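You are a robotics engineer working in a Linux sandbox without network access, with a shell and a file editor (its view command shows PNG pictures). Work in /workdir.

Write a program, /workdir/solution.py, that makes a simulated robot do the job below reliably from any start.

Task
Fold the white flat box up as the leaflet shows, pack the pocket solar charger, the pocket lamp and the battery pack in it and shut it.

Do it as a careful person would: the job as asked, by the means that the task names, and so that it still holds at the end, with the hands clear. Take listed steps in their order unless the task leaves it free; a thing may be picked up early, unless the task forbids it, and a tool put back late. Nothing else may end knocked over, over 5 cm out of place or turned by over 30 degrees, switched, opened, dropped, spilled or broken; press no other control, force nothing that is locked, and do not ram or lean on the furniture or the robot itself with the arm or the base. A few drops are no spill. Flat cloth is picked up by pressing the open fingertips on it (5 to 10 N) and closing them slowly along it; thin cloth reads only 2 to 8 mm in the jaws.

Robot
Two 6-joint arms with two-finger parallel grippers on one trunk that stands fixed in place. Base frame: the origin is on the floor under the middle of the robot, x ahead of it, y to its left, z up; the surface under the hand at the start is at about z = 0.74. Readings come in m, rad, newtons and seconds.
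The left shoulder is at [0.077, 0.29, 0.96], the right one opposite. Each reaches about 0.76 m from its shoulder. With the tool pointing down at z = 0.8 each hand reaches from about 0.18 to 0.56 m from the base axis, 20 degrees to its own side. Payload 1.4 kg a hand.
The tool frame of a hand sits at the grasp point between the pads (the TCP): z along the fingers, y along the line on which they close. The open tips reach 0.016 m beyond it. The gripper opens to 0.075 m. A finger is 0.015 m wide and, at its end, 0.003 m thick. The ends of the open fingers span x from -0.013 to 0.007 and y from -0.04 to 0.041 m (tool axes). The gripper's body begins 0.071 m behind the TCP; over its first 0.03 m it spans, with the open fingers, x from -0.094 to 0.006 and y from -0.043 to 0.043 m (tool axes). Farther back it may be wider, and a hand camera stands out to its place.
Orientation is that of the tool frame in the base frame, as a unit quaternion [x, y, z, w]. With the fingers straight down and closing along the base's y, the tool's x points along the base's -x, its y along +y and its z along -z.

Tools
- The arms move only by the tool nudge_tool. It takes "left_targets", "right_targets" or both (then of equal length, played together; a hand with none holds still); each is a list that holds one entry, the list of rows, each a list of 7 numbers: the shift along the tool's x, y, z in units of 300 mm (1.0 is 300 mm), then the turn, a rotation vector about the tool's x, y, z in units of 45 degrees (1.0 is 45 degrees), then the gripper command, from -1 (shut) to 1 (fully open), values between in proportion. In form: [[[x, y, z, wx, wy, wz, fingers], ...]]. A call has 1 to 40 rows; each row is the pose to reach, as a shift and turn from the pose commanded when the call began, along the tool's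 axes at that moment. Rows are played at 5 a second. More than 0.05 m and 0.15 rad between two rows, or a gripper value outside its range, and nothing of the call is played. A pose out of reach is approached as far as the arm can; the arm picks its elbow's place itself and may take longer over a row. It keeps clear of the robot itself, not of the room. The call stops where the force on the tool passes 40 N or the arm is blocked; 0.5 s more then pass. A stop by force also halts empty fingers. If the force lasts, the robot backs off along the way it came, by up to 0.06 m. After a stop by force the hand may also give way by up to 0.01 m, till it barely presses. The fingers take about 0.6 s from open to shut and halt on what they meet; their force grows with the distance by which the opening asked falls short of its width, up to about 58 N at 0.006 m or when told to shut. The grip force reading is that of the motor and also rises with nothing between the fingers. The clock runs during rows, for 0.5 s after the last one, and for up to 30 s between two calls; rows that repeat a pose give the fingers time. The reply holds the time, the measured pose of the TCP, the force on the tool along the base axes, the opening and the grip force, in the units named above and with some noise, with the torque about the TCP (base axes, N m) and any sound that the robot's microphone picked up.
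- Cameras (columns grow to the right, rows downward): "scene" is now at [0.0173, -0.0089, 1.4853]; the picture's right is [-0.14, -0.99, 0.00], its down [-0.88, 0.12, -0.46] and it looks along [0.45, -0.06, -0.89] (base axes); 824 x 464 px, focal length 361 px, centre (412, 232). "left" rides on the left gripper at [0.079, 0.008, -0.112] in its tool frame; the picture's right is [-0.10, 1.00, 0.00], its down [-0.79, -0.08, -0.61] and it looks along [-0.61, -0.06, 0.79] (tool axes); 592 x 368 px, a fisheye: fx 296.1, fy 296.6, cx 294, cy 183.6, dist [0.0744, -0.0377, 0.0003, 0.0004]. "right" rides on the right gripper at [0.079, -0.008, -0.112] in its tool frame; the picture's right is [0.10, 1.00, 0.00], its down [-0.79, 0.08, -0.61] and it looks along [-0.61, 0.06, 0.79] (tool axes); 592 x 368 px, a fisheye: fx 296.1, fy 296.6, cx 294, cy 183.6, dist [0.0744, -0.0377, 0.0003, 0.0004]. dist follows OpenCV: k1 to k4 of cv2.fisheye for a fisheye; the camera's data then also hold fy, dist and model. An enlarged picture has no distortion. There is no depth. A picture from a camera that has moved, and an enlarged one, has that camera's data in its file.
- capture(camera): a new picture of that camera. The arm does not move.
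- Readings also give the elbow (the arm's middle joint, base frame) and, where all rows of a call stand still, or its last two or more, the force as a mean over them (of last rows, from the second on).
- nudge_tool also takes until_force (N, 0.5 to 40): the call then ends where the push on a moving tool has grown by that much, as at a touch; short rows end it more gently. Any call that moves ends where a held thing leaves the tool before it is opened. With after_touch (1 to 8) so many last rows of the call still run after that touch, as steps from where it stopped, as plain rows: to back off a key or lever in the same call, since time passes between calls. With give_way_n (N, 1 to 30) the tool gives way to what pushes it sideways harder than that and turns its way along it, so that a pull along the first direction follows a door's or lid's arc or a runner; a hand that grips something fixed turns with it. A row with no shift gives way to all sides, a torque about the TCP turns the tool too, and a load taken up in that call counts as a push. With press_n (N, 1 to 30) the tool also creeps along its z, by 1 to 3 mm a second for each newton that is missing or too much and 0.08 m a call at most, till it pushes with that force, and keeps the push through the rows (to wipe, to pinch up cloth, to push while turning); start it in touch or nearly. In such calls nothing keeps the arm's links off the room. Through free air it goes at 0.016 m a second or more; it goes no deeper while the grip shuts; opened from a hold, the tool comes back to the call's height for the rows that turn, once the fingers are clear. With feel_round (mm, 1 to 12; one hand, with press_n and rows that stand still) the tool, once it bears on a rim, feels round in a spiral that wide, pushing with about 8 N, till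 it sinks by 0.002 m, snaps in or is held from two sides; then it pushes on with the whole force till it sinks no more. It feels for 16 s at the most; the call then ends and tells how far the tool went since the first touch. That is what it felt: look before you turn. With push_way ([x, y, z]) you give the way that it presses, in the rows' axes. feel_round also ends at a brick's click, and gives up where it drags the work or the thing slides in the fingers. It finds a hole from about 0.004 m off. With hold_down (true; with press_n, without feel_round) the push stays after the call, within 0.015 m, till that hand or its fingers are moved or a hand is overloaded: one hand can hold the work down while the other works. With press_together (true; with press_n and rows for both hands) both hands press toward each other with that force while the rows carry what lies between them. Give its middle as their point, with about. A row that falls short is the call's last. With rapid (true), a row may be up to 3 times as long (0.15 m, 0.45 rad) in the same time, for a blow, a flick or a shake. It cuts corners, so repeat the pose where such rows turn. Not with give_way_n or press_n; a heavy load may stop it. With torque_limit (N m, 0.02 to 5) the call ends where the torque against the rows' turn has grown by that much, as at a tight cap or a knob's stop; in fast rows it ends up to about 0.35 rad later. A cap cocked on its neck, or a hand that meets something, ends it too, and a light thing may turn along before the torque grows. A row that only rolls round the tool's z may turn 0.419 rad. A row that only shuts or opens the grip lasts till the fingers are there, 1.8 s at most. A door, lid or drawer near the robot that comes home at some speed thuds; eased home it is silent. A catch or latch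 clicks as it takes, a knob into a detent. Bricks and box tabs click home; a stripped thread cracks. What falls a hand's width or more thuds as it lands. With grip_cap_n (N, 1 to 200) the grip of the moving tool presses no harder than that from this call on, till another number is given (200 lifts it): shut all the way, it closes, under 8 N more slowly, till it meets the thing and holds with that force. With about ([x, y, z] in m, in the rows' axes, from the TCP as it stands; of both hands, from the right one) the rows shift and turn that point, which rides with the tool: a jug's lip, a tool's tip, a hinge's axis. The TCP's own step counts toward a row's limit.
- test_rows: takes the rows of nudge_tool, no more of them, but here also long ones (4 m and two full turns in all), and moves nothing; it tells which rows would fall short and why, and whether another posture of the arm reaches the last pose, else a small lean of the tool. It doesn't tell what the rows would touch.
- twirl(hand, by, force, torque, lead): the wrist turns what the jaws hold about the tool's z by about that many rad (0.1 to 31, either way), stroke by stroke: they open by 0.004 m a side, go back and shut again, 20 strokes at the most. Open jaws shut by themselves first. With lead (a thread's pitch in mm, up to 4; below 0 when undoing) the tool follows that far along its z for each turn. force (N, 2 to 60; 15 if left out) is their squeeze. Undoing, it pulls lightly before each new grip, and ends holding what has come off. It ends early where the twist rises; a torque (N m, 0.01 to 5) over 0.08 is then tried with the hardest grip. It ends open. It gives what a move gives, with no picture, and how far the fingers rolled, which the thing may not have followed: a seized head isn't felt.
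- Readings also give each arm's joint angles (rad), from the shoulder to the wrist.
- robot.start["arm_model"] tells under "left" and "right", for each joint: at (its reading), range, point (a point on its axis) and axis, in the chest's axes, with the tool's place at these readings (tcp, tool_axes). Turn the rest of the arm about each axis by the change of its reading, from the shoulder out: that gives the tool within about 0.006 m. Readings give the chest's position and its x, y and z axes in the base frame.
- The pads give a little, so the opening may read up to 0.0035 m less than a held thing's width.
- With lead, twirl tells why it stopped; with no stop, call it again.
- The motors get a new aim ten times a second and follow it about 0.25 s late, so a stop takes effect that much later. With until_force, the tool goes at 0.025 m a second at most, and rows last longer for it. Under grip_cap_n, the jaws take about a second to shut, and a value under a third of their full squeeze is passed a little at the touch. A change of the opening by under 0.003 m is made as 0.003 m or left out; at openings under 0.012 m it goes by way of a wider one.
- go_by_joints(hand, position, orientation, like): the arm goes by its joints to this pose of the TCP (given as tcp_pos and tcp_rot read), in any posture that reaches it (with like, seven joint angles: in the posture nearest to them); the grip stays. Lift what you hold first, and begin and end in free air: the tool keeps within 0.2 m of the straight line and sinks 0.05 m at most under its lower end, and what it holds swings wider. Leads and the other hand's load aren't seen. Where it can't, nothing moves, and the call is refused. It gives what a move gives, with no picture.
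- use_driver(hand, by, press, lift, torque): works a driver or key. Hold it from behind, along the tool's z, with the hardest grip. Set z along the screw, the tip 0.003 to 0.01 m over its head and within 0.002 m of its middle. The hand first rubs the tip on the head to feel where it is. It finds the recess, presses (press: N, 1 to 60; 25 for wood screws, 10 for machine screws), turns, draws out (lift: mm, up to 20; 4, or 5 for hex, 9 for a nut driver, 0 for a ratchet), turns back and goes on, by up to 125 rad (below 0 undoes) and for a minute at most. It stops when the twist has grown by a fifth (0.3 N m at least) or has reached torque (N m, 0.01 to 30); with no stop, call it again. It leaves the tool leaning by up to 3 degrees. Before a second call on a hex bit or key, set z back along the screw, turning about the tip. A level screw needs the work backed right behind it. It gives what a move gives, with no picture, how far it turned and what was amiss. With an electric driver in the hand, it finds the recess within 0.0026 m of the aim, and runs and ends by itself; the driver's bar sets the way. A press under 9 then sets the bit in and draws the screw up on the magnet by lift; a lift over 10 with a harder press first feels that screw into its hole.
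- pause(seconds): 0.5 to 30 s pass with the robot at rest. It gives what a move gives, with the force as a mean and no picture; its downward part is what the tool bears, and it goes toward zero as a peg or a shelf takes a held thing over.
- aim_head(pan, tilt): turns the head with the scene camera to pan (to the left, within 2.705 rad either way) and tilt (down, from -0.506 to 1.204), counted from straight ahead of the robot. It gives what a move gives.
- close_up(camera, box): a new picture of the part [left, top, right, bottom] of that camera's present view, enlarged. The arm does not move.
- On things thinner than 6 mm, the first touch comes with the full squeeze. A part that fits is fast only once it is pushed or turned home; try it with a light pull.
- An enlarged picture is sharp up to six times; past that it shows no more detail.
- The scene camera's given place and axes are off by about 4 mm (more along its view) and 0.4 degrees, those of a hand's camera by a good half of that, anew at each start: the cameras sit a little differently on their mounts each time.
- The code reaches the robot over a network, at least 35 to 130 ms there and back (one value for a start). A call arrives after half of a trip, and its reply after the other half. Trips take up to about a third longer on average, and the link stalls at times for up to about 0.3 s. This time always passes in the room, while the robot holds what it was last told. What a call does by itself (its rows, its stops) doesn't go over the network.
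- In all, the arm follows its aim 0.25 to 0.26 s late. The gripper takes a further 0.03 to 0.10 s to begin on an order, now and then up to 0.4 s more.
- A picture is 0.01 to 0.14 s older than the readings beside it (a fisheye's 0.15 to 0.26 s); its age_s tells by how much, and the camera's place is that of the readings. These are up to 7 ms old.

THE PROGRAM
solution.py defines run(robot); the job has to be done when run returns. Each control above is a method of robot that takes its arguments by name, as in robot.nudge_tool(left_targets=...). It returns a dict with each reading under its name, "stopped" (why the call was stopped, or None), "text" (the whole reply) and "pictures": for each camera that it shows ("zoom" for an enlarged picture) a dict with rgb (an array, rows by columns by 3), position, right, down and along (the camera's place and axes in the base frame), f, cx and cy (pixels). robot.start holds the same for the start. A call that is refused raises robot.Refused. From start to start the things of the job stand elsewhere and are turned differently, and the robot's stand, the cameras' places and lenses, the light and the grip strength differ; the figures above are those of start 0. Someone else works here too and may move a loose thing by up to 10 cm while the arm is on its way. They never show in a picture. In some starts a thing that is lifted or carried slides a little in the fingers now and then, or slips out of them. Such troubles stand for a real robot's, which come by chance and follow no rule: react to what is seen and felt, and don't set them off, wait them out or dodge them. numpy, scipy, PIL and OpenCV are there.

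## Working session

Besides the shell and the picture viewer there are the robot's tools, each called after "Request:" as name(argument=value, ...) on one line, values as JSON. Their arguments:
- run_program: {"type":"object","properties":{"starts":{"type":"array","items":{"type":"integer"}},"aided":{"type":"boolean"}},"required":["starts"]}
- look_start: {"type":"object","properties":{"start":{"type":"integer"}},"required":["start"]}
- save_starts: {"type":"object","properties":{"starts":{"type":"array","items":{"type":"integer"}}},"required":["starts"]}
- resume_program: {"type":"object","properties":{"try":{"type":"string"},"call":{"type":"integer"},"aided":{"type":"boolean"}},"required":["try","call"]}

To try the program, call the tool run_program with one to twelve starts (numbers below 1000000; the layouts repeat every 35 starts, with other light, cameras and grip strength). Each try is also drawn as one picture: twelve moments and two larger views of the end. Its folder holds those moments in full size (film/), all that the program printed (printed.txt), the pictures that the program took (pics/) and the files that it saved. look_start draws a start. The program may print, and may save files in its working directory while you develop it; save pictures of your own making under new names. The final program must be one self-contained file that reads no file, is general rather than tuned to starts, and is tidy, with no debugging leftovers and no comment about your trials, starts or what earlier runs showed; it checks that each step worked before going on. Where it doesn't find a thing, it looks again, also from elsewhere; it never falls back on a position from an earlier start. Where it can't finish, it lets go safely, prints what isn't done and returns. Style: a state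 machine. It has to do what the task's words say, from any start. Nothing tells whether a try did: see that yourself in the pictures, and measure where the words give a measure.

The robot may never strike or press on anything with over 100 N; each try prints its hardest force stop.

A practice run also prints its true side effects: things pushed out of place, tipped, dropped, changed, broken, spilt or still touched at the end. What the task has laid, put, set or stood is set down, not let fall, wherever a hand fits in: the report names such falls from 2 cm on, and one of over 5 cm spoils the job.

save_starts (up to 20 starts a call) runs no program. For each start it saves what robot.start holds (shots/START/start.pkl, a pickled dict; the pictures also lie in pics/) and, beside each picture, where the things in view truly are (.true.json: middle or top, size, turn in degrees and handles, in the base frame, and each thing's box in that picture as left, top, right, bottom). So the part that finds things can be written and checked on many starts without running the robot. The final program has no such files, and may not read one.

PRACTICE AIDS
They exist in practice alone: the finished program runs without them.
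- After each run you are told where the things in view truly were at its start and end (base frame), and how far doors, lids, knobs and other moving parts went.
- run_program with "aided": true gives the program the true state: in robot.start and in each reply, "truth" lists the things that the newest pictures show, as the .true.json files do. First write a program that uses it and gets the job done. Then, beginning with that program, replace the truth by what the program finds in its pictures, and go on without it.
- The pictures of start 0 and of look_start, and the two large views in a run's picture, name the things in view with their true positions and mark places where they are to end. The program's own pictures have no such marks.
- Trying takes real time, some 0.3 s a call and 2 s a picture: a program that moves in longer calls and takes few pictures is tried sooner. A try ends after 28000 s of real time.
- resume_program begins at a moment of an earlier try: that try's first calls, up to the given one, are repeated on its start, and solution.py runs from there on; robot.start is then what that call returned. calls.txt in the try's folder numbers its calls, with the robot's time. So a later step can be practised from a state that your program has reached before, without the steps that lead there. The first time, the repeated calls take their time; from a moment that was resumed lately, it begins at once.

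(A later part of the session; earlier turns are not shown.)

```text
truly, parts that move: white flat box inner wall turns from 90 (shut) to 0 (open) degrees: -0 at the start, -0 to 110 on the way, 99.8 at the end; white flat box wall top turns from 90 (shut) to 0 (open) degrees: -0 at the start, -0 to 98.5 on the way, 79.1 at the end; white flat box left front ear turns from 90 (shut) to 0 (open) degrees: -0 at the start, -27.9 to 152.2 on the way, 89.6 at the end; white flat box front wall turns from 90 (shut) to 0 (open) degrees: -0 at the start, -0.3 to 90.7 on the way, 89.5 at the end; white flat box left side turns from 90 (shut) to 0 (open) degrees: 0 at the start, -2.2 to 146.6 on the way, 89.2 at the end; white flat box right front ear turns from 90 (shut) to 0 (open) degrees: -0 at the start, -24.3 to 151.5 on the way, 89.6 at the end; white flat box left back ear turns from 90 (shut) to 0 (open) degrees: 0 at the start, -27.9 to 151.7 on the way, 90.4 at the end; white flat box right side turns from 90 (shut) to 0 (open) degrees: 0 at the start, 0 to 144.8 on the way, 89.3 at the end
Hr(343,-112,10) rs/r4 [rs85 rfe-11 rbe-10] Sr0:s(300,-440) Sr30:l(400,-440) Hl(397,-82,-19) ls/l3 [ls85 lfe-12 lbe-13] Hl(404,-44,-42) re/r13 [rfe87 rbe90] Sl42:b(260,-300) Hr(424,-26,58) le/l12 [lfe88 lbe89] li/r8 [fw88 wt90/86 iw93] lw/l20 [lw55] f/l7 [fl80] Hl(396,15,26) rw/r11 [rw54] sc/r20 l/r20 bp/r20 Hl(400,10,58) l/l6 [bw84 lid58 fl75] l/l6 [bw90 lid92 fl88] The box is folded, packed and shut.
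t1093

start 228: the program ran to its end; ended at 1131 s after 510 calls; force stops 0; side effects: none; picture: runs/184_start228/film.png
truly, at the start (base frame, m): white flat box middle [0.495, -0.134, 0.741], turned -98.0 degrees; pocket solar charger middle [0.273, 0.127, 0.748], turned 144.0 degrees; white flat box inside top [0.496, -0.135, 0.743], turned -98.0 degrees; pocket lamp middle [0.341, 0.042, 0.749], turned 85.0 degrees; battery pack middle [0.542, 0.073, 0.749], turned 59.0 degrees; white flat box inner wall middle [0.365, -0.116, 0.741], turned to -0.0 degrees (shut 90.0, open 0.0); white flat box wall top middle [0.39, -0.12, 0.741], turned to -0.0 degrees (shut 90.0, open 0.0); white flat box front wall middle [0.416, -0.123, 0.741], turned to -0.0 degrees (shut 90.0, open 0.0); white flat box left front ear middle [0.43, -0.005, 0.741], turned to -0.0 degrees (shut 90.0, open 0.0); white flat box right front ear middle [0.397, -0.241, 0.741], turned to -0.0 degrees (shut 90.0, open 0.0); white flat box left side middle [0.511, -0.016, 0.741], turned to 0.0 degrees (shut 90.0, open 0.0); white flat box right side middle [0.478, -0.252, 0.741], turned to 0.0 degrees (shut 90.0, open 0.0); white flat box left back ear middle [0.589, -0.028, 0.741], turned to 0.0 degrees (shut 90.0, open 0.0); white flat box back wall middle [0.573, -0.145, 0.741], turned to -0.0 degrees (shut 90.0, open 0.0); white flat box right back ear middle [0.556, -0.263, 0.741], turned to 0.0 degrees (shut 90.0, open 0.0); white flat box left lid wing middle [0.664, -0.049, 0.741], turned to 0.0 degrees (shut 90.0, open 0.0)
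truly, at the end (base frame, m): white flat box middle [0.374, -0.003, 0.741], turned -37.0 degrees; white flat box inside top [0.375, -0.002, 0.743], turned -37.0 degrees; battery pack middle [0.335, 0.038, 0.752], turned -36.0 degrees; box leaflet middle [0.58, -0.518, 0.873], turned -95.0 degrees; red plug middle [0.277, -0.782, 0.746], turned 0.0 degrees; yellow plug middle [0.337, -0.777, 0.746], turned 0.0 degrees; white flat box left back ear middle [0.348, 0.082, 0.764], turned to 91.0 degrees (shut 90.0, open 0.0); green plug middle [0.307, -0.847, 0.746], turned 0.0 degrees
truly, parts that move: white flat box inner wall turns from 90 (shut) to 0 (open) degrees: -0 at the start, -0 to 111.6 on the way, 97.1 at the end; white flat box wall top turns from 90 (shut) to 0 (open) degrees: -0 at the start, -0 to 98.5 on the way, 81.9 at the end; white flat box front wall turns from 90 (shut) to 0 (open) degrees: -0 at the start, -0.2 to 90.8 on the way, 89.4 at the end; white flat box left front ear turns from 90 (shut) to 0 (open) degrees: -0 at the start, -26.9 to 151.7 on the way, 89.6 at the end; white flat box right front ear turns from 90 (shut) to 0 (open) degrees: -0 at the start, -26.7 to 151.9 on the way, 89.6 at the end; white flat box left side turns from 90 (shut) to 0 (open) degrees: 0 at the start, -0.9 to 145.8 on the way, 89.4 at the end; white flat box right side turns from 90 (shut) to 0 (open) degrees: 0 at the start, 0 to 145.7 on the way, 89.3 at the end; white flat box left back ear turns from 90 (shut) to 0 (open) degrees: 0 at the start, -26.9 to 151.7 on the way, 91 at the end
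Sr0:l(280,-420) Hl(400,-98,-18) rs/r7 [rs82 rfe-12 rbe-12] ls/l5 [ls86 lfe-11 lbe-9] Hl(417,-56,-48) re/r16 [rfe88 rbe89] Sl42:b(260,-300) Hr(420,6,62) le/l10 [lfe88 lbe88] li/r8 [fw87 wt93/76 iw90/103] li/r9 [fw88 wt94 iw90] lw/l12 [lw55] f/l18 [fl81] Hl(414,6,19) rw/r10 [rw55] sc/r20 l/r20 bp/r20 Hl(378,-11,51) l/l6 [bw84 lid58 fl75] l/l6 [bw90 lid92 fl88] The box is folded, packed and shut.
t1131

start 230: the program ran to its end; ended at 1106 s after 536 calls; force stops 0; side effects: none; picture: runs/184_start230/film.png
truly, at the start (base frame, m): white flat box middle [0.362, -0.137, 0.741], turned -78.0 degrees; pocket solar charger middle [0.254, 0.185, 0.748], turned -105.0 degrees; white flat box inside top [0.364, -0.137, 0.743], turned -78.0 degrees; pocket lamp middle [0.325, 0.086, 0.749], turned -114.0 degrees; battery pack middle [0.48, 0.14, 0.749], turned 65.0 degrees; white flat box left side middle [0.338, -0.021, 0.741], turned to 0.0 degrees (shut 90.0, open 0.0); white flat box front wall middle [0.285, -0.153, 0.741], turned to -0.0 degrees (shut 90.0, open 0.0); white flat box wall top middle [0.26, -0.159, 0.741], turned to -0.0 degrees (shut 90.0, open 0.0); white flat box inner wall middle [0.235, -0.164, 0.741], turned to -0.0 degrees (shut 90.0, open 0.0); white flat box left back ear middle [0.415, -0.005, 0.741], turned to 0.0 degrees (shut 90.0, open 0.0); white flat box left front ear middle [0.258, -0.037, 0.741], turned to -0.0 degrees (shut 90.0, open 0.0); white flat box right front ear middle [0.307, -0.27, 0.741], turned to -0.0 degrees (shut 90.0, open 0.0); white flat box right side middle [0.387, -0.254, 0.741], turned to 0.0 degrees (shut 90.0, open 0.0); white flat box back wall middle [0.44, -0.121, 0.741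], turned to -0.0 degrees (shut 90.0, open 0.0); white flat box left lid wing middle [0.493, 0.0, 0.741], turned to 0.0 degrees (shut 90.0, open 0.0); white flat box right back ear middle [0.464, -0.238, 0.741], turned to 0.0 degrees (shut 90.0, open 0.0)
truly, at the end (base frame, m): white flat box middle [0.382, -0.004, 0.741], turned -37.0 degrees; white flat box inside top [0.383, -0.003, 0.743], turned -37.0 degrees; battery pack middle [0.338, 0.03, 0.752], turned 144.0 degrees; yellow plug middle [0.287, -0.727, 0.746], turned 0.0 degrees; red plug middle [0.227, -0.732, 0.746], turned 0.0 degrees; box leaflet middle [0.583, -0.469, 0.873], turned -86.0 degrees; green plug middle [0.257, -0.797, 0.746], turned 0.0 degrees; blue plug middle [0.317, -0.792, 0.746], turned 0.0 degrees; white flat box left back ear middle [0.357, 0.081, 0.764], turned to 90.8 degrees (shut 90.0, open 0.0); white flat box right front ear middle [0.404, -0.088, 0.764], turned to 89.6 degrees (shut 90.0, open 0.0)
truly, parts that move: white flat box left side turns from 90 (shut) to 0 (open) degrees: 0 at the start, -0.9 to 145.4 on the way, 89.3 at the end; white flat box front wall turns from 90 (shut) to 0 (open) degrees: -0 at the start, -0 to 90.6 on the way, 89.4 at the end; white flat box wall top turns from 90 (shut) to 0 (open) degrees: -0 at the start, -0 to 98.1 on the way, 85 at the end; white flat box inner wall turns from 90 (shut) to 0 (open) degrees: -0 at the start, -0 to 108.9 on the way, 94.1 at the end; white flat box left back ear turns from 90 (shut) to 0 (open) degrees: 0 at the start, -25.6 to 151.9 on the way, 90.8 at the end; white flat box left front ear turns from 90 (shut) to 0 (open) degrees: -0 at the start, -25.6 to 152.5 on the way, 89.6 at the end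; white flat box right front ear turns from 90 (shut) to 0 (open) degrees: -0 at the start, -30.8 to 152.1 on the way, 89.6 at the end; white flat box right side turns from 90 (shut) to 0 (open) degrees: 0 at the start, 0 to 147.4 on the way, 89.5 at the end
Sl15:s(260,180) Sr0:l(240,-400) #93 While in 'shift': the lamp seems to have been moved.
Sr15:l(240,-400) Hl(424,-58,-18) rs/r6 [rs85 rfe-13 rbe-13] ls/l15 [ls84 lfe-10 lbe-10] Hl(412,-32,-40) re/r13 [rfe88 rbe89] Sl42:b(260,-300) Hr(432,-11,61) le/l11 [lfe89 lbe88] li/r8 [fw52 wt52 iw63/54] li/r10 [fw88 wt93 iw91] lw/l20 [lw55] f/l11 [fl81] Hl(359,31,30) rw/r12 [rw53] sc/r20 l/r20 bp/r20 Hl(386,-8,52) l/l6 [bw84 lid58 fl75] l/l6 [bw90 lid92 fl88] The box is folded, packed and shut.
t1106

start 232: the program ran to its end; ended at 1153 s after 579 calls; force stops 0; side effects: none; picture: runs/184_start232/film.png
truly, at the start (base frame, m): white flat box middle [0.235, -0.312, 0.741], turned -135.0 degrees; pocket solar charger middle [0.291, -0.014, 0.748], turned -126.0 degrees; white flat box inside top [0.236, -0.313, 0.743], turned -135.0 degrees; pocket lamp middle [0.368, -0.118, 0.749], turned 148.0 degrees; battery pack middle [0.444, -0.228, 0.749], turned 156.0 degrees; white flat box left side middle [0.32, -0.228, 0.741], turned to 0.0 degrees (shut 90.0, open 0.0); white flat box back wall middle [0.291, -0.368, 0.741], turned to -0.0 degrees (shut 90.0, open 0.0); white flat box front wall middle [0.179, -0.256, 0.741], turned to -0.0 degrees (shut 90.0, open 0.0); white flat box left front ear middle [0.262, -0.17, 0.741], turned to -0.0 degrees (shut 90.0, open 0.0); white flat box left back ear middle [0.375, -0.284, 0.741], turned to 0.0 degrees (shut 90.0, open 0.0); white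 flat box wall top middle [0.161, -0.237, 0.741], turned to -0.0 degrees (shut 90.0, open 0.0); white flat box inner wall middle [0.143, -0.219, 0.741], turned to -0.0 degrees (shut 90.0, open 0.0); white flat box lid middle [0.343, -0.421, 0.741], turned to -0.0 degrees (shut 90.0, open 0.0); white flat box right side middle [0.15, -0.396, 0.741], turned to 0.0 degrees (shut 90.0, open 0.0); white flat box left lid wing middle [0.421, -0.346, 0.741], turned to 0.0 degrees (shut 90.0, open 0.0); white flat box right back ear middle [0.206, -0.452, 0.741], turned to 0.0 degrees (shut 90.0, open 0.0)
truly, at the end (base frame, m): white flat box middle [0.34, -0.178, 0.741], turned -24.0 degrees; pocket solar charger middle [0.387, -0.194, 0.751], turned 155.0 degrees; white flat box inside top [0.341, -0.177, 0.743], turned -24.0 degrees; pocket lamp middle [0.337, -0.17, 0.752], turned -25.0 degrees; battery pack middle [0.292, -0.153, 0.752], turned 156.0 degrees; white flat box wall top middle [0.318, -0.227, 0.787], turned to 81.1 degrees (shut 90.0, open 0.0); white flat box front wall middle [0.317, -0.23, 0.764], turned to 89.4 degrees (shut 90.0, open 0.0); white flat box inner wall middle [0.32, -0.224, 0.765], turned to 97.9 degrees (shut 90.0, open 0.0); white flat box lid flap middle [0.322, -0.22, 0.765], turned to 85.8 degrees (shut 90.0, open 0.0); box leaflet middle [0.062, -0.683, 0.873], turned -126.0 degrees; white flat box left front ear middle [0.256, -0.199, 0.764], turned to 89.6 degrees (shut 90.0, open 0.0); white flat box lid middle [0.343, -0.172, 0.785], turned to 94.0 degrees (shut 90.0, open 0.0); white flat box right side middle [0.428, -0.218, 0.764], turned to 89.5 degrees (shut 90.0, open 0.0); white flat box right lid wing middle [0.427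, -0.212, 0.768], turned to 87.6 degrees (shut 90.0, open 0.0); white flat box left side middle [0.252, -0.139, 0.764], turned to 89.5 degrees (shut 90.0, open 0.0); white flat box left lid wing middle [0.258, -0.136, 0.768], turned to 87.6 degrees (shut 90.0, open 0.0)
truly, parts that move: white flat box left side turns from 90 (shut) to 0 (open) degrees: 0 at the start, -0.9 to 137.7 on the way, 89.5 at the end; white flat box back wall turns from 90 (shut) to 0 (open) degrees: -0 at the start, -4.3 to 90.6 on the way, 88.1 at the end; white flat box front wall turns from 90 (shut) to 0 (open) degrees: -0 at the start, -0 to 90.9 on the way, 89.4 at the end; white flat box left front ear turns from 90 (shut) to 0 (open) degrees: -0 at the start, -6.7 to 152.2 on the way, 89.6 at the end; white flat box left back ear turns from 90 (shut) to 0 (open) degrees: 0 at the start, -6.7 to 151.9 on the way, 90.2 at the end; white flat box wall top turns from 90 (shut) to 0 (open) degrees: -0 at the start, -0 to 97.7 on the way, 81.1 at the end; white flat box inner wall turns from 90 (shut) to 0 (open) degrees: -0 at the start, -0 to 109.6 on the way, 97.9 at the end; white flat box lid turns from 90 (shut) to 0 (open) degrees: -0 at the start, -5.7 to 94 on the way, 94 at the end
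Sr0:l(334,-400) Sr0:b(379,-355) Hr(349,-242,4) Sr0:l(280,-500) Sr30:b(380,-520) rs/r6 [rs86 rfe-12 rbe-14] Hr(447,-291,117) Hr(449,-234,176) ls/r4 [ls79 lfe0 lbe0] Hr(435,-140,-135) re/l10 [rfe89 rbe88] Hr(414,-220,-55) Sr0:s(320,-420) Hr(370,-201,15) le/l2 [lfe88 lbe88] Hr(374,-204,74) Sr15:s(420,-460) li/r8 [fw89 wt105/84 iw91/96] f/l14 [fl78] Hr(317,-83,-36) rw/r10 [rw55] lw/l12 [lw55] sc/r13 l/r20 bp/r20 #497 While in 'pack': stopped in row 7 (right hand): the arm was blocked; the commanded pose is now the measured one.
bp/r20 Hr(362,-179,64) l/l5 [bw84 lid58 fl75/70] l/l6 [bw90 lid92 fl88] The box is folded, packed and shut.
t1153

start 233: the program ran to its end; ended at 1131 s after 517 calls; force stops 0; side effects: none; picture: runs/184_start233/film.png
truly, at the start (base frame, m): white flat box middle [0.397, -0.078, 0.741], turned -98.0 degrees; pocket solar charger middle [0.32, 0.171, 0.748], turned 85.0 degrees; white flat box inside top [0.399, -0.078, 0.743], turned -98.0 degrees; pocket lamp middle [0.661, 0.019, 0.749], turned 32.0 degrees; battery pack middle [0.431, 0.154, 0.749], turned -40.0 degrees; white flat box front wall middle [0.319, -0.067, 0.741], turned to -0.0 degrees (shut 90.0, open 0.0); white flat box wall top middle [0.293, -0.063, 0.741], turned to -0.0 degrees (shut 90.0, open 0.0); white flat box right front ear middle [0.299, -0.184, 0.741], turned to -0.0 degrees (shut 90.0, open 0.0); white flat box inner wall middle [0.268, -0.059, 0.741], turned to -0.0 degrees (shut 90.0, open 0.0); white flat box right side middle [0.38, -0.196, 0.741], turned to 0.0 degrees (shut 90.0, open 0.0); white flat box back wall middle [0.476, -0.089, 0.741], turned to -0.0 degrees (shut 90.0, open 0.0); white flat box right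 back ear middle [0.458, -0.207, 0.741], turned to 0.0 degrees (shut 90.0, open 0.0); white flat box left front ear middle [0.333, 0.052, 0.741], turned to -0.0 degrees (shut 90.0, open 0.0); white flat box left side middle [0.414, 0.04, 0.741], turned to 0.0 degrees (shut 90.0, open 0.0); white flat box left back ear middle [0.492, 0.028, 0.741], turned to 0.0 degrees (shut 90.0, open 0.0); white flat box lid middle [0.549, -0.1, 0.741], turned to -0.0 degrees (shut 90.0, open 0.0)
truly, at the end (base frame, m): white flat box middle [0.38, -0.025, 0.741], turned -157.0 degrees; white flat box inside top [0.381, -0.026, 0.743], turned -157.0 degrees; pocket lamp middle [0.386, -0.03, 0.752], turned 21.0 degrees; battery pack middle [0.432, -0.011, 0.752], turned -157.0 degrees; white plug middle [0.447, -0.747, 0.746], turned 0.0 degrees; white flat box right back ear middle [0.335, -0.101, 0.764], turned to 89.8 degrees (shut 90.0, open 0.0); box leaflet middle [0.68, -0.453, 0.873], turned -92.0 degrees; white flat box right lid wing middle [0.296, -0.064, 0.771], turned to 87.4 degrees (shut 90.0, open 0.0); white flat box right side middle [0.291, -0.062, 0.764], turned to 89.1 degrees (shut 90.0, open 0.0)
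truly, parts that move: white flat box front wall turns from 90 (shut) to 0 (open) degrees: -0 at the start, -1.1 to 91 on the way, 89.4 at the end; white flat box wall top turns from 90 (shut) to 0 (open) degrees: -0 at the start, -0 to 98.5 on the way, 83.8 at the end; white flat box right front ear turns from 90 (shut) to 0 (open) degrees: -0 at the start, -21.8 to 151.4 on the way, 89.6 at the end; white flat box inner wall turns from 90 (shut) to 0 (open) degrees: -0 at the start, -0 to 111.4 on the way, 95.2 at the end; white flat box right side turns from 90 (shut) to 0 (open) degrees: 0 at the start, 0 to 143.9 on the way, 89.1 at the end; white flat box back wall turns from 90 (shut) to 0 (open) degrees: -0 at the start, -3.3 to 90.6 on the way, 87.5 at the end; white flat box right back ear turns from 90 (shut) to 0 (open) degrees: 0 at the start, -21.8 to 152.1 on the way, 89.8 at the end; white flat box left front ear turns from 90 (shut) to 0 (open) degrees: -0 at the start, -27.9 to 151 on the way, 89.6 at the end
Sl46:l(620,200) rs/r12 [rs84 rfe-8 rbe-8] Hl(408,-54,-15) ls/l9 [ls84 lfe-13 lbe-12] Hr(402,-64,32) le/l13 [lfe87 lbe89] Hr(398,-110,-77) re/r4 [rfe88 rbe88] li/l6 [fw50 wt49/55 iw61/48] li/l7 [fw51 wt65/54 iw60] li/l7 [fw89 wt98/87 iw90] f/r13 [fl79] Hr(332,-16,-29) rw/r20 [rw56] lw/l15 [lw53] sc/l12 l/l14 bp/l20 Hr(374,-22,-59) l/r6 [bw84 lid58/54 fl75] l/r6 [bw90 lid92 fl88] The box is folded, packed and shut.
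t1131

start 234: the program ran to its end; ended at 1125 s after 535 calls; force stops 0; side effects: none; picture: runs/184_start234/film.png
truly, at the start (base frame, m): white flat box middle [0.406, -0.22, 0.741], turned -61.0 degrees; pocket solar charger middle [0.33, 0.025, 0.748], turned 148.0 degrees; white flat box inside top [0.407, -0.219, 0.743], turned -61.0 degrees; pocket lamp middle [0.441, 0.027, 0.749], turned 23.0 degrees; battery pack middle [0.584, 0.058, 0.749], turned 152.0 degrees; white flat box wall top middle [0.314, -0.272, 0.741], turned to -0.0 degrees (shut 90.0, open 0.0); white flat box inner wall middle [0.292, -0.284, 0.741], turned to -0.0 degrees (shut 90.0, open 0.0); white flat box front wall middle [0.337, -0.259, 0.741], turned to -0.0 degrees (shut 90.0, open 0.0); white flat box left front ear middle [0.276, -0.157, 0.741], turned to -0.0 degrees (shut 90.0, open 0.0); white flat box right front ear middle [0.393, -0.364, 0.741], turned to -0.0 degrees (shut 90.0, open 0.0); white flat box left side middle [0.347, -0.116, 0.741], turned to 0.0 degrees (shut 90.0, open 0.0); white flat box right side middle [0.464, -0.324, 0.741], turned to 0.0 degrees (shut 90.0, open 0.0); white flat box back wall middle [0.475, -0.181, 0.741], turned to -0.0 degrees (shut 90.0, open 0.0); white flat box left back ear middle [0.416, -0.078, 0.741], turned to 0.0 degrees (shut 90.0, open 0.0); white flat box right back ear middle [0.533, -0.285, 0.741], turned to 0.0 degrees (shut 90.0, open 0.0); white flat box lid middle [0.54, -0.145, 0.741], turned to -0.0 degrees (shut 90.0, open 0.0)
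truly, at the end (base frame, m): white flat box middle [0.395, -0.043, 0.741], turned -151.0 degrees; pocket solar charger middle [0.353, -0.074, 0.751], turned -152.0 degrees; white flat box inside top [0.396, -0.044, 0.743], turned -151.0 degrees; pocket lamp middle [0.402, -0.047, 0.752], turned 30.0 degrees; white flat box right back ear middle [0.358, -0.124, 0.764], turned to 89.4 degrees (shut 90.0, open 0.0); white flat box right lid wing middle [0.316, -0.091, 0.769], turned to 87.5 degrees (shut 90.0, open 0.0); white flat box right side middle [0.31, -0.09, 0.764], turned to 89.4 degrees (shut 90.0, open 0.0); red plug middle [0.327, -0.832, 0.746], turned 0.0 degrees; yellow plug middle [0.387, -0.827, 0.746], turned 0.0 degrees
truly, parts that move: white flat box wall top turns from 90 (shut) to 0 (open) degrees: -0 at the start, -0 to 97.3 on the way, 83.4 at the end; white flat box inner wall turns from 90 (shut) to 0 (open) degrees: -0 at the start, -0 to 110.8 on the way, 95.7 at the end; white flat box front wall turns from 90 (shut) to 0 (open) degrees: -0 at the start, -0.3 to 90.8 on the way, 89.4 at the end; white flat box left front ear turns from 90 (shut) to 0 (open) degrees: -0 at the start, -27.9 to 151.7 on the way, 89.6 at the end; white flat box right front ear turns from 90 (shut) to 0 (open) degrees: -0 at the start, -28.1 to 151.7 on the way, 89.6 at the end; white flat box left side turns from 90 (shut) to 0 (open) degrees: 0 at the start, -0.2 to 146.5 on the way, 89.3 at the end; white flat box right side turns from 90 (shut) to 0 (open) degrees: 0 at the start, 0 to 146.8 on the way, 89.4 at the end; white flat box back wall turns from 90 (shut) to 0 (open) degrees: -0 at the start, -4.7 to 90.6 on the way, 87.8 at the end
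Sr46:b(500,-440) rs/r3 [rs85 rfe-12 rbe-11] Sr0:s(400,-540) Sr15:l(500,-580) Hr(424,-7,-38) ls/l16 [ls86 lfe-10 lbe-12] re/r13 [rfe87 rbe89] Hr(459,-8,61) le/l11 [lfe88 lbe89] li/r7 [fw51 wt15/55 iw63/10] li/r7 [fw51 wt53 iw62/54] li/r8 [fw88 wt93 iw91] lw/l18 [lw56] f/l14 [fl83] Hr(392,-34,-59) rw/r14 [rw55] sc/r20 l/r20 bp/r11 l/r4 [bw84 lid58 fl75] l/r6 [bw90 lid92 fl88] The box is folded, packed and shut.
t1125

start 243: the program ran to its end; ended at 1098 s after 529 calls; force stops 0; side effects: none; picture: runs/184_start243/film.png
truly, at the start (base frame, m): white flat box middle [0.532, -0.215, 0.741], turned 82.0 degrees; pocket solar charger middle [0.495, 0.049, 0.748], turned 42.0 degrees; white flat box inside top [0.53, -0.215, 0.743], turned 82.0 degrees; pocket lamp middle [0.618, 0.01, 0.749], turned 9.0 degrees; battery pack middle [0.724, 0.093, 0.749], turned -173.0 degrees; white flat box lid flap middle [0.312, -0.182, 0.741], turned to -0.0 degrees (shut 90.0, open 0.0); white flat box lid middle [0.38, -0.193, 0.741], turned to -0.0 degrees (shut 90.0, open 0.0); white flat box left lid wing middle [0.362, -0.299, 0.741], turned to 0.0 degrees (shut 90.0, open 0.0); white flat box back wall middle [0.453, -0.204, 0.741], turned to -0.0 degrees (shut 90.0, open 0.0); white flat box right lid wing middle [0.394, -0.085, 0.741], turned to 0.0 degrees (shut 90.0, open 0.0); white flat box left back ear middle [0.437, -0.321, 0.741], turned to 0.0 degrees (shut 90.0, open 0.0); white flat box right back ear middle [0.472, -0.086, 0.741], turned to 0.0 degrees (shut 90.0, open 0.0); white flat box left side middle [0.514, -0.333, 0.741], turned to 0.0 degrees (shut 90.0, open 0.0); white flat box right side middle [0.549, -0.097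, 0.741], turned to 0.0 degrees (shut 90.0, open 0.0); white flat box front wall middle [0.61, -0.227, 0.741], turned to -0.0 degrees (shut 90.0, open 0.0); white flat box left front ear middle [0.595, -0.345, 0.741], turned to -0.0 degrees (shut 90.0, open 0.0)
truly, at the end (base frame, m): white flat box middle [0.47, -0.047, 0.741], turned -154.0 degrees; pocket solar charger middle [0.432, -0.075, 0.751], turned -154.0 degrees; white flat box inside top [0.471, -0.048, 0.743], turned -154.0 degrees; pocket lamp middle [0.478, -0.047, 0.752], turned 26.0 degrees; battery pack middle [0.527, -0.026, 0.752], turned 25.0 degrees; white flat box right back ear middle [0.43, -0.126, 0.764], turned to 90.2 degrees (shut 90.0, open 0.0); white flat box right lid wing middle [0.389, -0.091, 0.767], turned to 87.6 degrees (shut 90.0, open 0.0); white flat box right side middle [0.384, -0.089, 0.764], turned to 89.7 degrees (shut 90.0, open 0.0)
truly, parts that move: white flat box lid flap turns from 90 (shut) to 0 (open) degrees: -0 at the start, -0 to 138.3 on the way, 85 at the end; white flat box lid turns from 90 (shut) to 0 (open) degrees: -0 at the start, -5 to 94.9 on the way, 94.9 at the end; white flat box left lid wing turns from 90 (shut) to 0 (open) degrees: 0 at the start, 0 to 105 on the way, 87.3 at the end; white flat box back wall turns from 90 (shut) to 0 (open) degrees: -0 at the start, -4.5 to 90.6 on the way, 88.8 at the end; white flat box right lid wing turns from 90 (shut) to 0 (open) degrees: 0 at the start, 0 to 103.4 on the way, 87.6 at the end; white flat box left back ear turns from 90 (shut) to 0 (open) degrees: 0 at the start, -22.1 to 151.6 on the way, 89.6 at the end; white flat box right back ear turns from 90 (shut) to 0 (open) degrees: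 0 at the start, -19.7 to 151.2 on the way, 90.2 at the end; white flat box left side turns from 90 (shut) to 0 (open) degrees: 0 at the start, -0.2 to 144 on the way, 89.4 at the end
Sl46:l(600,100) Sl52:b(400,100) Hr(487,-202,151) rs/l8 [rs82 rfe-7 rbe-7] ls/r9 #151 While in 'fold': the right jaws read 36.1 mm.
[ls7/-0 lfe0 lbe0] ls/r5 #175 While in 'fold': stopped in row 6 (left hand): the arm was blocked (hand on something outside); the commanded pose is now the measured one.
[ls18 lfe3 lbe-1] ls/r8 [ls84 lfe-7 lbe-8] Hr(402,-151,-50) re/r10 [rfe88 rbe89] Sl15:s(500,80) Hr(382,-171,20) le/l8 [lfe88 lbe89] Sr42:s(560,-420) Hr(402,-211,70) li/r8 [fw88 wt106/83 iw6/96] lw/l17 [lw53] f/l13 [fl78] Hr(468,-50,-63) rw/r20 [rw55] sc/r20 l/l20 bp/l15 l/r6 [bw90 lid75 fl66/75] l/r6 [bw90 lid92 fl88] The box is folded, packed and shut.
t1098
```

```bash
cd /workdir; T(){ sed -E 's/ w([0-9]+)\.[0-9]/ w\1/g' runs/$1/trace.txt | cut -c1-150; }; for s in 222 227 225 234; do echo "--- $s"; T 184_start$s | awk '/click/{p=1} p&&/^==/{h=$2} p&&/ wt [0-9]/{print h, $0}' | cut -c1-150; done
```

```text
--- 222
   20 #284 l(17 10 -1) F(-1 2 -14) w0 r(-49 -3 13) F(-1 1 -18) w9 iw 100 wt 80 box(6 2 -0|0)
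Hr(373,-74,73)   1 #436 r(-54 60 27) F(-1 -0 -1) w8 wt 78 
--- 227
   24 #306 l(20 12 -2) F(-4 -2 -21) w0 r(-48 -4 -2) F(1 -1 -14) w9 iw 97 wt 83 box(4 2 0|0)
   32 #311 r(-45 1 47) F(1 -0 0) w0 iw 93 wt 86 box(4 2 0|0)
lw/l20   6 #332 l(170 98 15) F(1 -1 -1) w2 wt 84 box(-1 -1 -2|1)
Hl(396,15,26)   0 #367 l(-50 56 98) F(0 -1 1) w36 wt 81 
--- 225
   18 #296 l(-50 7 -2) F(-1 0 -11) w9 r(17 -6 0) F(-3 0 -20) w0 wt 84 iw 96 box(6 -4 0|0)
   32 #301 l(-44 1 45) F(-2 -2 0) w0 wt 90 iw 90 box(6 -4 0|0)
lw/l13   6 #355 l(165 97 18) F(-0 -1 -0) w1 wt 86 bw -0 lid -2 box(-3 -1 -2|3)
Hr(368,-81,57)   0 #458 r(-55 -64 102) F(0 0 1) w35 wt 84 box(-9 -2 0|0)
--- 234
   12 #346 l(11 13 -3) F(-2 3 -18) w0 r(-53 -4 0) F(2 -1 -13) w9 wt 82 iw 98 
   23 #351 r(-49 -1 48) F(2 -1 -0) w0 wt 90 iw 89 
lw/l18   6 #370 l(169 99 14) F(-0 0 -1) w2 wt 88 box(-2 -4 -1|0)
f/l14   6 #391 l(214 -1 17) F(-1 0 -1) w5 wt 85 box(-11 -1 0|0)
```

```bash
cd /workdir; T(){ sed -E 's/ w([0-9]+)\.[0-9]/ w\1/g' runs/$1/trace.txt | cut -c1-150; }; for s in 228 230 233 234; do echo "--- $s"; awk '/^==/{p=($2~/^li\//)} p' runs/184_start$s/trace.txt | sed -E 's/ l\([^)]*\) F\([^)]*\) w0\.[0-9]//; s/ r\([^)]*\) F\([^)]*-(1[5-9]|2[0-9])\) w0\.[0-9]//; s/ box\(.*//; s/ [lr](s|fe|be) [0-9]+//g' | grep -vE '^  (agree|[0-7] )' | cut -c1-110; done
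```

```text
--- 228
== li/r8 #246 t535 [422.    2.5  61.4] 23
  8 #262 r(-100 8 70) F(2 -3 -1) w0.0 iw 8 wt 10 fw 48
  9 #263 r(-103 -1 66) F(2 -1 -1) w44.1 iw 6 wt 6 fw 64
  10 #264 r(-62 1 70) F(3 -2 -0) w44.1 fw 91
  11 #265 r(-39 -0 48) F(0 0 -5) w47.3 iw 13 wt 70
  12 #266 r(-40 -1 31) F(0 -0 -7) w47.0 iw 15 wt 98
  13 #267 r(-52 -2 52) F(-3 0 -1) w47.0 iw 8 wt 88 fw 74
  14 #268 r(-44 1 41) F(1 -1 -10) w42.8 iw 15 wt 92 fw 79
  15 #269 r(-34 -2 15) F(-0 -1 -5) w39.9 iw 36 wt 98 fw 89
   STOP 270 stopped in row 9 (right hand): the held thing left the tool; the commanded pose is now the
  16 #271 r(-47 -3 1) F(0 1 -2) w15.1 iw 105 wt 70
  17 #272 r(-48 -3 15) F(0 -0 -16) w10.5 
   STOP 273 stopped in row 11 (right hand): the held thing left the tool; the commanded pose is now th
  18 #274 r(-49 -1 16) F(1 -1 -20) w8.4 iw 110
  19 #275 r(-49 -2 17) F(0 -1 -21) w8.6 
  20 #276 r(-49 -2 18) F(2 -1 -21) w9.2 
   STOP 277 stopped in row 13 (right hand): the held thing left the tool; the commanded pose is now th
   STOP 278 stopped in row 1 (right hand): the held thing left the tool; the commanded pose is now the
  21 #279 r(-49 -7 -1) F(-2 0 -14) w8.4 
  22 #280 r(-49 -4 16) F(2 -1 -19) w8.8 
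  23 #281 r(-49 -3 15) F(2 -1 -18) w8.4 
  24 #282 r(-49 -7 -2) F(-0 0 -12) w10.5 
   STOP 283 stopped in row 13 (right hand): the held thing left the tool; the commanded pose is now th
  25 #284 r(-50 -7 -1) F(1 1 -15) w8.4 iw 104 wt 76
  26 #285 r(-51 -5 13) F(2 -0 -20) w8.8 
  27 #286 r(-51 -4 13) F(0 0 -20) w8.6 
  28 #287 r(-51 -3 13) F(1 0 -19) w8.8 
  29 #288 r(-51 -2 76) F(1 -1 0) w23.7 
  30 #290 r(-50 -2 76) F(-1 -1 0) w23.7 
  seen #293 [420.5   7.   61.5] fw87 wt93/76 iw90/103 
== li/r9 #293 t653 [420.5   7.   61.5] 23
   STOP 309 stopped in row 7 (right hand): the held thing left the tool; the commanded pose is now the
   TEXT 310 heard: click, click
  8 #310 r(-55 -5 -1) F(-1 1 -12) w9.5 iw 98 wt 82 
  20 #311 r(-55 -3 79) F(0 0 1) w24.4  
  21 #313 r(-55 -3 79) F(1 0 1) w24.4  
  22 #314 r(-48 -0 56) F(-1 0 -1) w0.0  
  23 #315 r(-49 -0 46) F(-0 0 -1) w0.0 iw 89 wt 90
  24 #316 r(-50 -1 98) F(-4 1 1) w0.0 
  seen #319 [420.    6.5  61.5] fw88 wt94 iw90 
--- 230
== li/r8 #275 t551 [432.5 -12.5  60. ] 23
  8 #291 r(-99 11 71) F(2 -2 -0) w0.0 fw 49 wt 10 iw 9
  9 #292 r(-105 3 66) F(1 1 1) w44.0 fw 62 wt 6 iw 6
  10 #293 r(-63 3 71) F(4 -0 -1) w44.0 fw 91
  11 #294 r(-39 2 49) F(-0 0 -4) w47.1 wt 69 iw 13
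  12 #295 r(-40 2 32) F(-1 -1 -6) w47.1 wt 98
  13 #296 r(-54 1 53) F(0 -0 -2) w46.9 fw 73 wt 89 iw 7
  14 #297 r(-46 3 42) F(3 -0 -12) w42.9 fw 76 wt 94 iw 13
  15 #298 r(-44 3 39) F(1 -1 -16) w39.6 wt 87 iw 24
   STOP 299 stopped in row 9 (right hand): the held thing left the tool; the commanded pose is now the
  16 #300 r(-45 2 27) F(5 -1 -13) w13.6 fw 89 wt 94 iw 66
  17 #301 r(-44 -0 23) F(3 -2 -22) w14.7 wt 91 iw 69
  18 #302 r(-45 -2 22) F(0 -0 -23) w15.0 
  19 #303 r(-44 -3 21) F(2 0 -23) w15.0 wt 88 iw 73
  20 #304 r(-44 -3 20) F(3 -0 -22) w15.2 iw 75
  21 #305 r(-44 -4 19) F(1 -1 -22) w15.2 wt 83 iw 80
  22 #306 r(-44 -4 19) F(1 -0 -22) w14.7 iw 82
  23 #307 r(-44 -4 19) F(3 -2 -22) w13.9 wt 78 iw 87
  24 #308 r(-44 -4 20) F(3 -1 -22) w13.6 
  25 #309 r(-44 -3 21) F(2 -1 -21) w13.2 iw 89
  26 #310 r(-45 -5 21) F(1 -1 -22) w13.2 wt 76
  27 #311 r(-44 -4 21) F(2 -0 -23) w12.8 iw 91
  28 #312 r(-44 -5 21) F(3 0 -23) w12.3 iw 94
  29 #313 r(-49 -4 76) F(-1 -0 1) w24.6 fw 52 wt 54 iw 54
  30 #315 r(-49 -4 76) F(1 -0 0) w24.6 
  seen #318 [434.5  -7.5  60.3] fw52 wt52 iw63/54 
== li/r10 #318 t654 [434.5  -7.5  60.3] 23
  8 #334 r(-52 -2 14) F(-1 1 -17) w9.7 wt 70 iw 109 
   STOP 335 stopped in row 3 (right hand): the held thing left the tool; the commanded pose is now the
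   STOP 336 stopped in row 18 (right hand): the held thing left the tool; the commanded pose is now th
  9 #337 r(-53 -3 13) F(-1 1 -20) w8.6 wt 78 iw 102 
   TEXT 338 heard: click, click
  10 #338 r(-54 -4 6) F(-1 -1 -14) w9.2 wt 82 iw 98 
  20 #339 r(-55 -4 75) F(-0 1 1) w24.2  
  21 #341 r(-54 -3 75) F(-1 -0 -0) w24.2  
  22 #342 r(-49 -1 50) F(-2 1 -0) w0.0  
  23 #343 r(-49 -2 47) F(-2 1 -2) w0.0 wt 90 iw 89 
  24 #344 r(-49 -3 95) F(-3 1 -1) w0.0  
  seen #347 [433.5  -7.   60.3] fw88 wt93 iw91 
--- 233
== li/l6 #224 t480 [ 394.  -109.   -77.5] 6
  8 #240 fw 48 wt 11 iw 10
  9 #241 l(-101 0 68) F(2 1 -0) w43.5 fw 66 wt 6 iw 6
  10 #242 l(-60 -2 72) F(4 2 -2) w43.5 fw 91 wt 9
  11 #243 l(-40 1 49) F(0 1 -5) w49.6 r(16 -12 -3) F(-1 -2 -14) w0.0 wt 67 iw 13
  12 #244 l(-42 1 29) F(-1 -1 -6) w49.6 wt 98 iw 16
  13 #245 l(-52 2 51) F(-0 -0 -1) w49.6 r(16 -12 -3) F(-2 -1 -14) w0.0 fw 75 wt 86 iw 9
  14 #246 l(-45 -0 41) F(2 1 -9) w42.3 r(16 -12 -3) F(-1 -1 -14) w0.0 wt 93 iw 14
  15 #247 l(-43 -1 37) F(1 1 -11) w39.1 fw 78 wt 86 iw 26
  16 #248 l(-45 2 23) F(0 1 -9) w16.5 fw 89 wt 97 iw 61
  17 #249 l(-45 1 21) F(-1 -0 -19) w15.1 wt 91 iw 69
  18 #250 l(-46 2 22) F(0 0 -19) w14.2 wt 87 iw 74
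  19 #251 l(-45 2 22) F(2 1 -18) w13.9 wt 85 iw 77
  20 #252 l(-46 4 24) F(0 -0 -20) w13.3 r(16 -12 -3) F(-1 -2 -14) w0.0 iw 80
  21 #253 l(-46 4 23) F(4 1 -19) w13.3 r(16 -12 -3) F(-0 -3 -14) w0.0 
  22 #254 l(-45 2 24) F(2 0 -20) w13.0 r(16 -12 -3) F(-1 -2 -14) w0.0 
  23 #255 l(-45 3 26) F(1 1 -22) w11.9 wt 80 iw 85
  24 #256 l(-46 5 25) F(1 2 -20) w12.8 r(16 -12 -3) F(-0 -2 -14) w0.0 wt 83 iw 81
  25 #257 l(-46 4 26) F(2 0 -20) w12.5 r(16 -12 -3) F(-0 -3 -14) w0.0 
  26 #258 l(-46 5 27) F(3 2 -20) w12.2 
  27 #259 l(-46 5 26) F(1 -0 -20) w12.2 r(16 -12 -3) F(-1 -2 -14) w0.0 
  28 #260 l(-46 5 28) F(3 1 -21) w11.9 r(16 -12 -3) F(-2 -2 -14) w0.0 
  29 #261 l(-51 3 81) F(-0 0 1) w23.8 fw 51 wt 55 iw 48
  30 #263 l(-51 3 81) F(0 -0 0) w23.8 
  seen #266 [ 393.  -117.5  -78.1] fw50 wt49/55 iw61/48 
== li/l7 #266 t582 [ 393.  -117.5  -78.1] 6
   STOP 282 stopped in row 5 (left hand): the held thing left the tool; the commanded pose is now the 
  8 #283 l(-55 0 14) F(2 2 -18) w11.0 wt 69 iw 106 
  9 #284 l(-55 1 19) F(1 1 -19) w11.0 iw 104 
  10 #285 l(-54 0 20) F(0 0 -19) w11.3  
  11 #286 l(-54 0 20) F(1 -0 -19) w11.0  
  12 #287 l(-54 1 20) F(0 -1 -19) w11.6 iw 101 
  13 #288 l(-54 2 17) F(2 1 -19) w11.6  
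  14 #289 l(-56 2 22) F(1 1 -20) w8.4 iw 111 
  15 #290 l(-55 4 25) F(0 1 -19) w11.3 wt 72 iw 98 
  16 #291 l(-54 3 25) F(1 1 -21) w11.0  
  17 #292 l(-54 3 27) F(1 0 -21) w10.7 
  18 #293 l(-54 2 29) F(1 1 -21) w10.4  
  19 #294 l(-54 3 28) F(2 1 -22) w10.4  
  20 #295 l(-55 4 79) F(1 -0 0) w24.4 fw 52 wt 54 iw 62 
  21 #297 l(-55 4 79) F(0 0 0) w24.4  
  seen #300 [ 393.5 -117.   -78.6] fw51 wt65/54 iw60 
== li/l7 #300 t666 [ 393.5 -117.   -78.6] 6
   STOP 316 stopped in row 11 (left hand): the held thing left the tool; the commanded pose is now the
  8 #317 l(-56 -0 -3) F(-0 1 -13) w9.6 iw 103 
   STOP 318 stopped in row 10 (left hand): the held thing left the tool; the commanded pose is now the
  9 #319 l(-56 -1 11) F(0 1 -18) w8.7  
  10 #320 l(-55 -2 11) F(1 0 -17) w9.0  
   TEXT 321 heard: click, click
  11 #321 l(-57 2 3) F(0 2 -12) w9.6 wt 85 iw 96 
  20 #322 l(-55 2 78) F(3 1 -0) w24.4  
  21 #324 l(-55 2 79) F(-1 0 -1) w24.4  
  22 #325  
  23 #326 wt 87 iw 92 
  24 #327  
  seen #330 [ 393.  -117.5  -78.5] fw89 wt98/87 iw90 
--- 234
== li/r7 #245 t493 [456.  -11.5  61.7] 29
  8 #261 r(-98 7 75) F(3 -2 -0) w0.0 wt 10 iw 9 fw 48
  9 #262 r(-100 -2 72) F(1 1 0) w44.0 wt 7 iw 6 fw 65
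  10 #263 r(-57 -0 76) F(2 -1 -1) w44.0 fw 91
  11 #264 r(-33 -1 54) F(-0 -1 -4) w47.1 wt 65 iw 13
  12 #265 r(-34 -1 35) F(1 0 -5) w47.1 wt 94 iw 16 fw 86
  13 #266 r(-50 -2 56) F(-1 -1 -1) w46.9 wt 87 iw 9 fw 68
  14 #267 r(-39 0 44) F(2 -2 -9) w43.0 wt 93 iw 14 fw 75
  15 #268 r(-38 1 42) F(2 -2 -15) w41.5 wt 90 iw 20
  16 #269 r(-44 -1 43) F(0 0 -16) w16.0 iw 16 fw 85
  17 #270 r(-43 -1 42) F(2 -2 -27) w11.1 iw 14 fw 91
  18 #271 r(-42 -2 44) F(3 -2 -26) w8.0 wt 83
  19 #272 r(-40 -2 44) F(3 -2 -25) w8.2 iw 10
  20 #273 r(-39 -2 44) F(3 -2 -26) w8.2 wt 90
  21 #274 r(-39 -4 43) F(1 -1 -25) w8.5
  22 #275 r(-37 -4 43) F(3 -2 -26) w9.0 wt 96
  23 #276 wt 94
  24 #277 r(-40 -3 44) F(3 -3 -27) w10.2 fw 84
  25 #278 r(-41 -4 43) F(2 -1 -27) w8.5 
  26 #279 r(-41 -6 44) F(3 -1 -26) w9.4 fw 82
  27 #280 r(-41 -5 43) F(2 -0 -27) w8.8 
  28 #281 r(-41 -6 43) F(2 -2 -26) w7.0 
  29 #282 r(-50 -1 85) F(-3 2 0) w24.0 wt 55 fw 52
  30 #284 r(-50 -2 86) F(-1 -0 -1) w24.0 
  seen #287 [457.   -6.   62.5] fw51 wt15/55 iw63/10 
== li/r7 #287 t593 [457.   -6.   62.5] 29
  8 #303 r(-58 -3 53) F(-2 2 -1) w46.7 wt 83 iw 15 fw 72 
  9 #304 r(-49 -1 41) F(3 -1 -9) w42.7 wt 88 iw 24 fw 79 
  10 #305 r(-45 -1 34) F(2 1 -13) w39.3 iw 33 fw 84 
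  11 #306 r(-48 -4 26) F(1 0 -11) w16.3 wt 97 iw 59 fw 90 
  12 #307 r(-49 -4 25) F(2 -1 -22) w15.1 wt 94 iw 64 
  13 #308 r(-49 -4 27) F(4 -2 -22) w14.5 iw 67 
  14 #309 r(-49 -4 27) F(4 -0 -23) w13.8 wt 90 iw 70 
  15 #310 r(-49 -5 28) F(3 -1 -22) w13.4  
  16 #311 r(-50 -6 30) F(3 -1 -23) w13.1 iw 73 
  17 #312 r(-50 -6 30) F(6 -2 -23) w12.2 wt 83 iw 80 
  18 #313 r(-50 -6 30) F(4 -1 -24) w12.2  
  19 #314 r(-50 -6 28) F(2 -1 -22) w12.2 wt 79 iw 87 
  20 #315 r(-50 -7 28) F(4 -2 -23) w12.2  
  21 #316 r(-49 -7 28) F(3 -1 -23) w12.1 wt 76 iw 91 
  22 #317 r(-49 -8 26) F(3 -1 -23) w12.4  
  23 #318 r(-49 -8 26) F(3 -2 -22) w12.1 iw 94 
  24 #319 r(-53 -5 82) F(-0 -0 0) w24.0 wt 56 iw 54 fw 52 
  25 #321 r(-53 -4 82) F(-0 0 -1) w24.0  
  seen #324 [456.5  -6.5  62.7] fw51 wt53 iw62/54 
== li/r8 #324 t679 [456.5  -6.5  62.7] 29
   STOP 340 stopped in row 7 (right hand): the held thing left the tool; the commanded pose is now the
  8 #341 r(-52 -4 18) F(0 -0 -19) w8.3 wt 70 iw 110 
   STOP 342 stopped in row 12 (right hand): the held thing left the tool; the commanded pose is now th
  9 #343 r(-52 -3 19) F(1 0 -21) w8.3 
  10 #344 r(-52 -3 19) F(1 0 -20) w8.8 
  11 #345 r(-52 -4 19) F(1 -1 -21) w9.0 wt 75 iw 105
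   TEXT 346 heard: click, click
  12 #346 r(-53 -4 0) F(2 -1 -13) w9.4 wt 82 iw 98 
  20 #347 r(-55 -2 77) F(-0 1 1) w24.5  
  21 #349 r(-55 -2 77) F(0 0 0) w24.5  
  22 #350 r(-51 0 52) F(4 -2 1) w0.0  
  23 #351 r(-49 -1 48) F(2 -1 -0) w0.0 wt 90 iw 89 
  24 #352 r(-49 -0 95) F(1 -1 0) w0.0  
  seen #355 [455.  -8.  63.] fw88 wt93 iw91 
```

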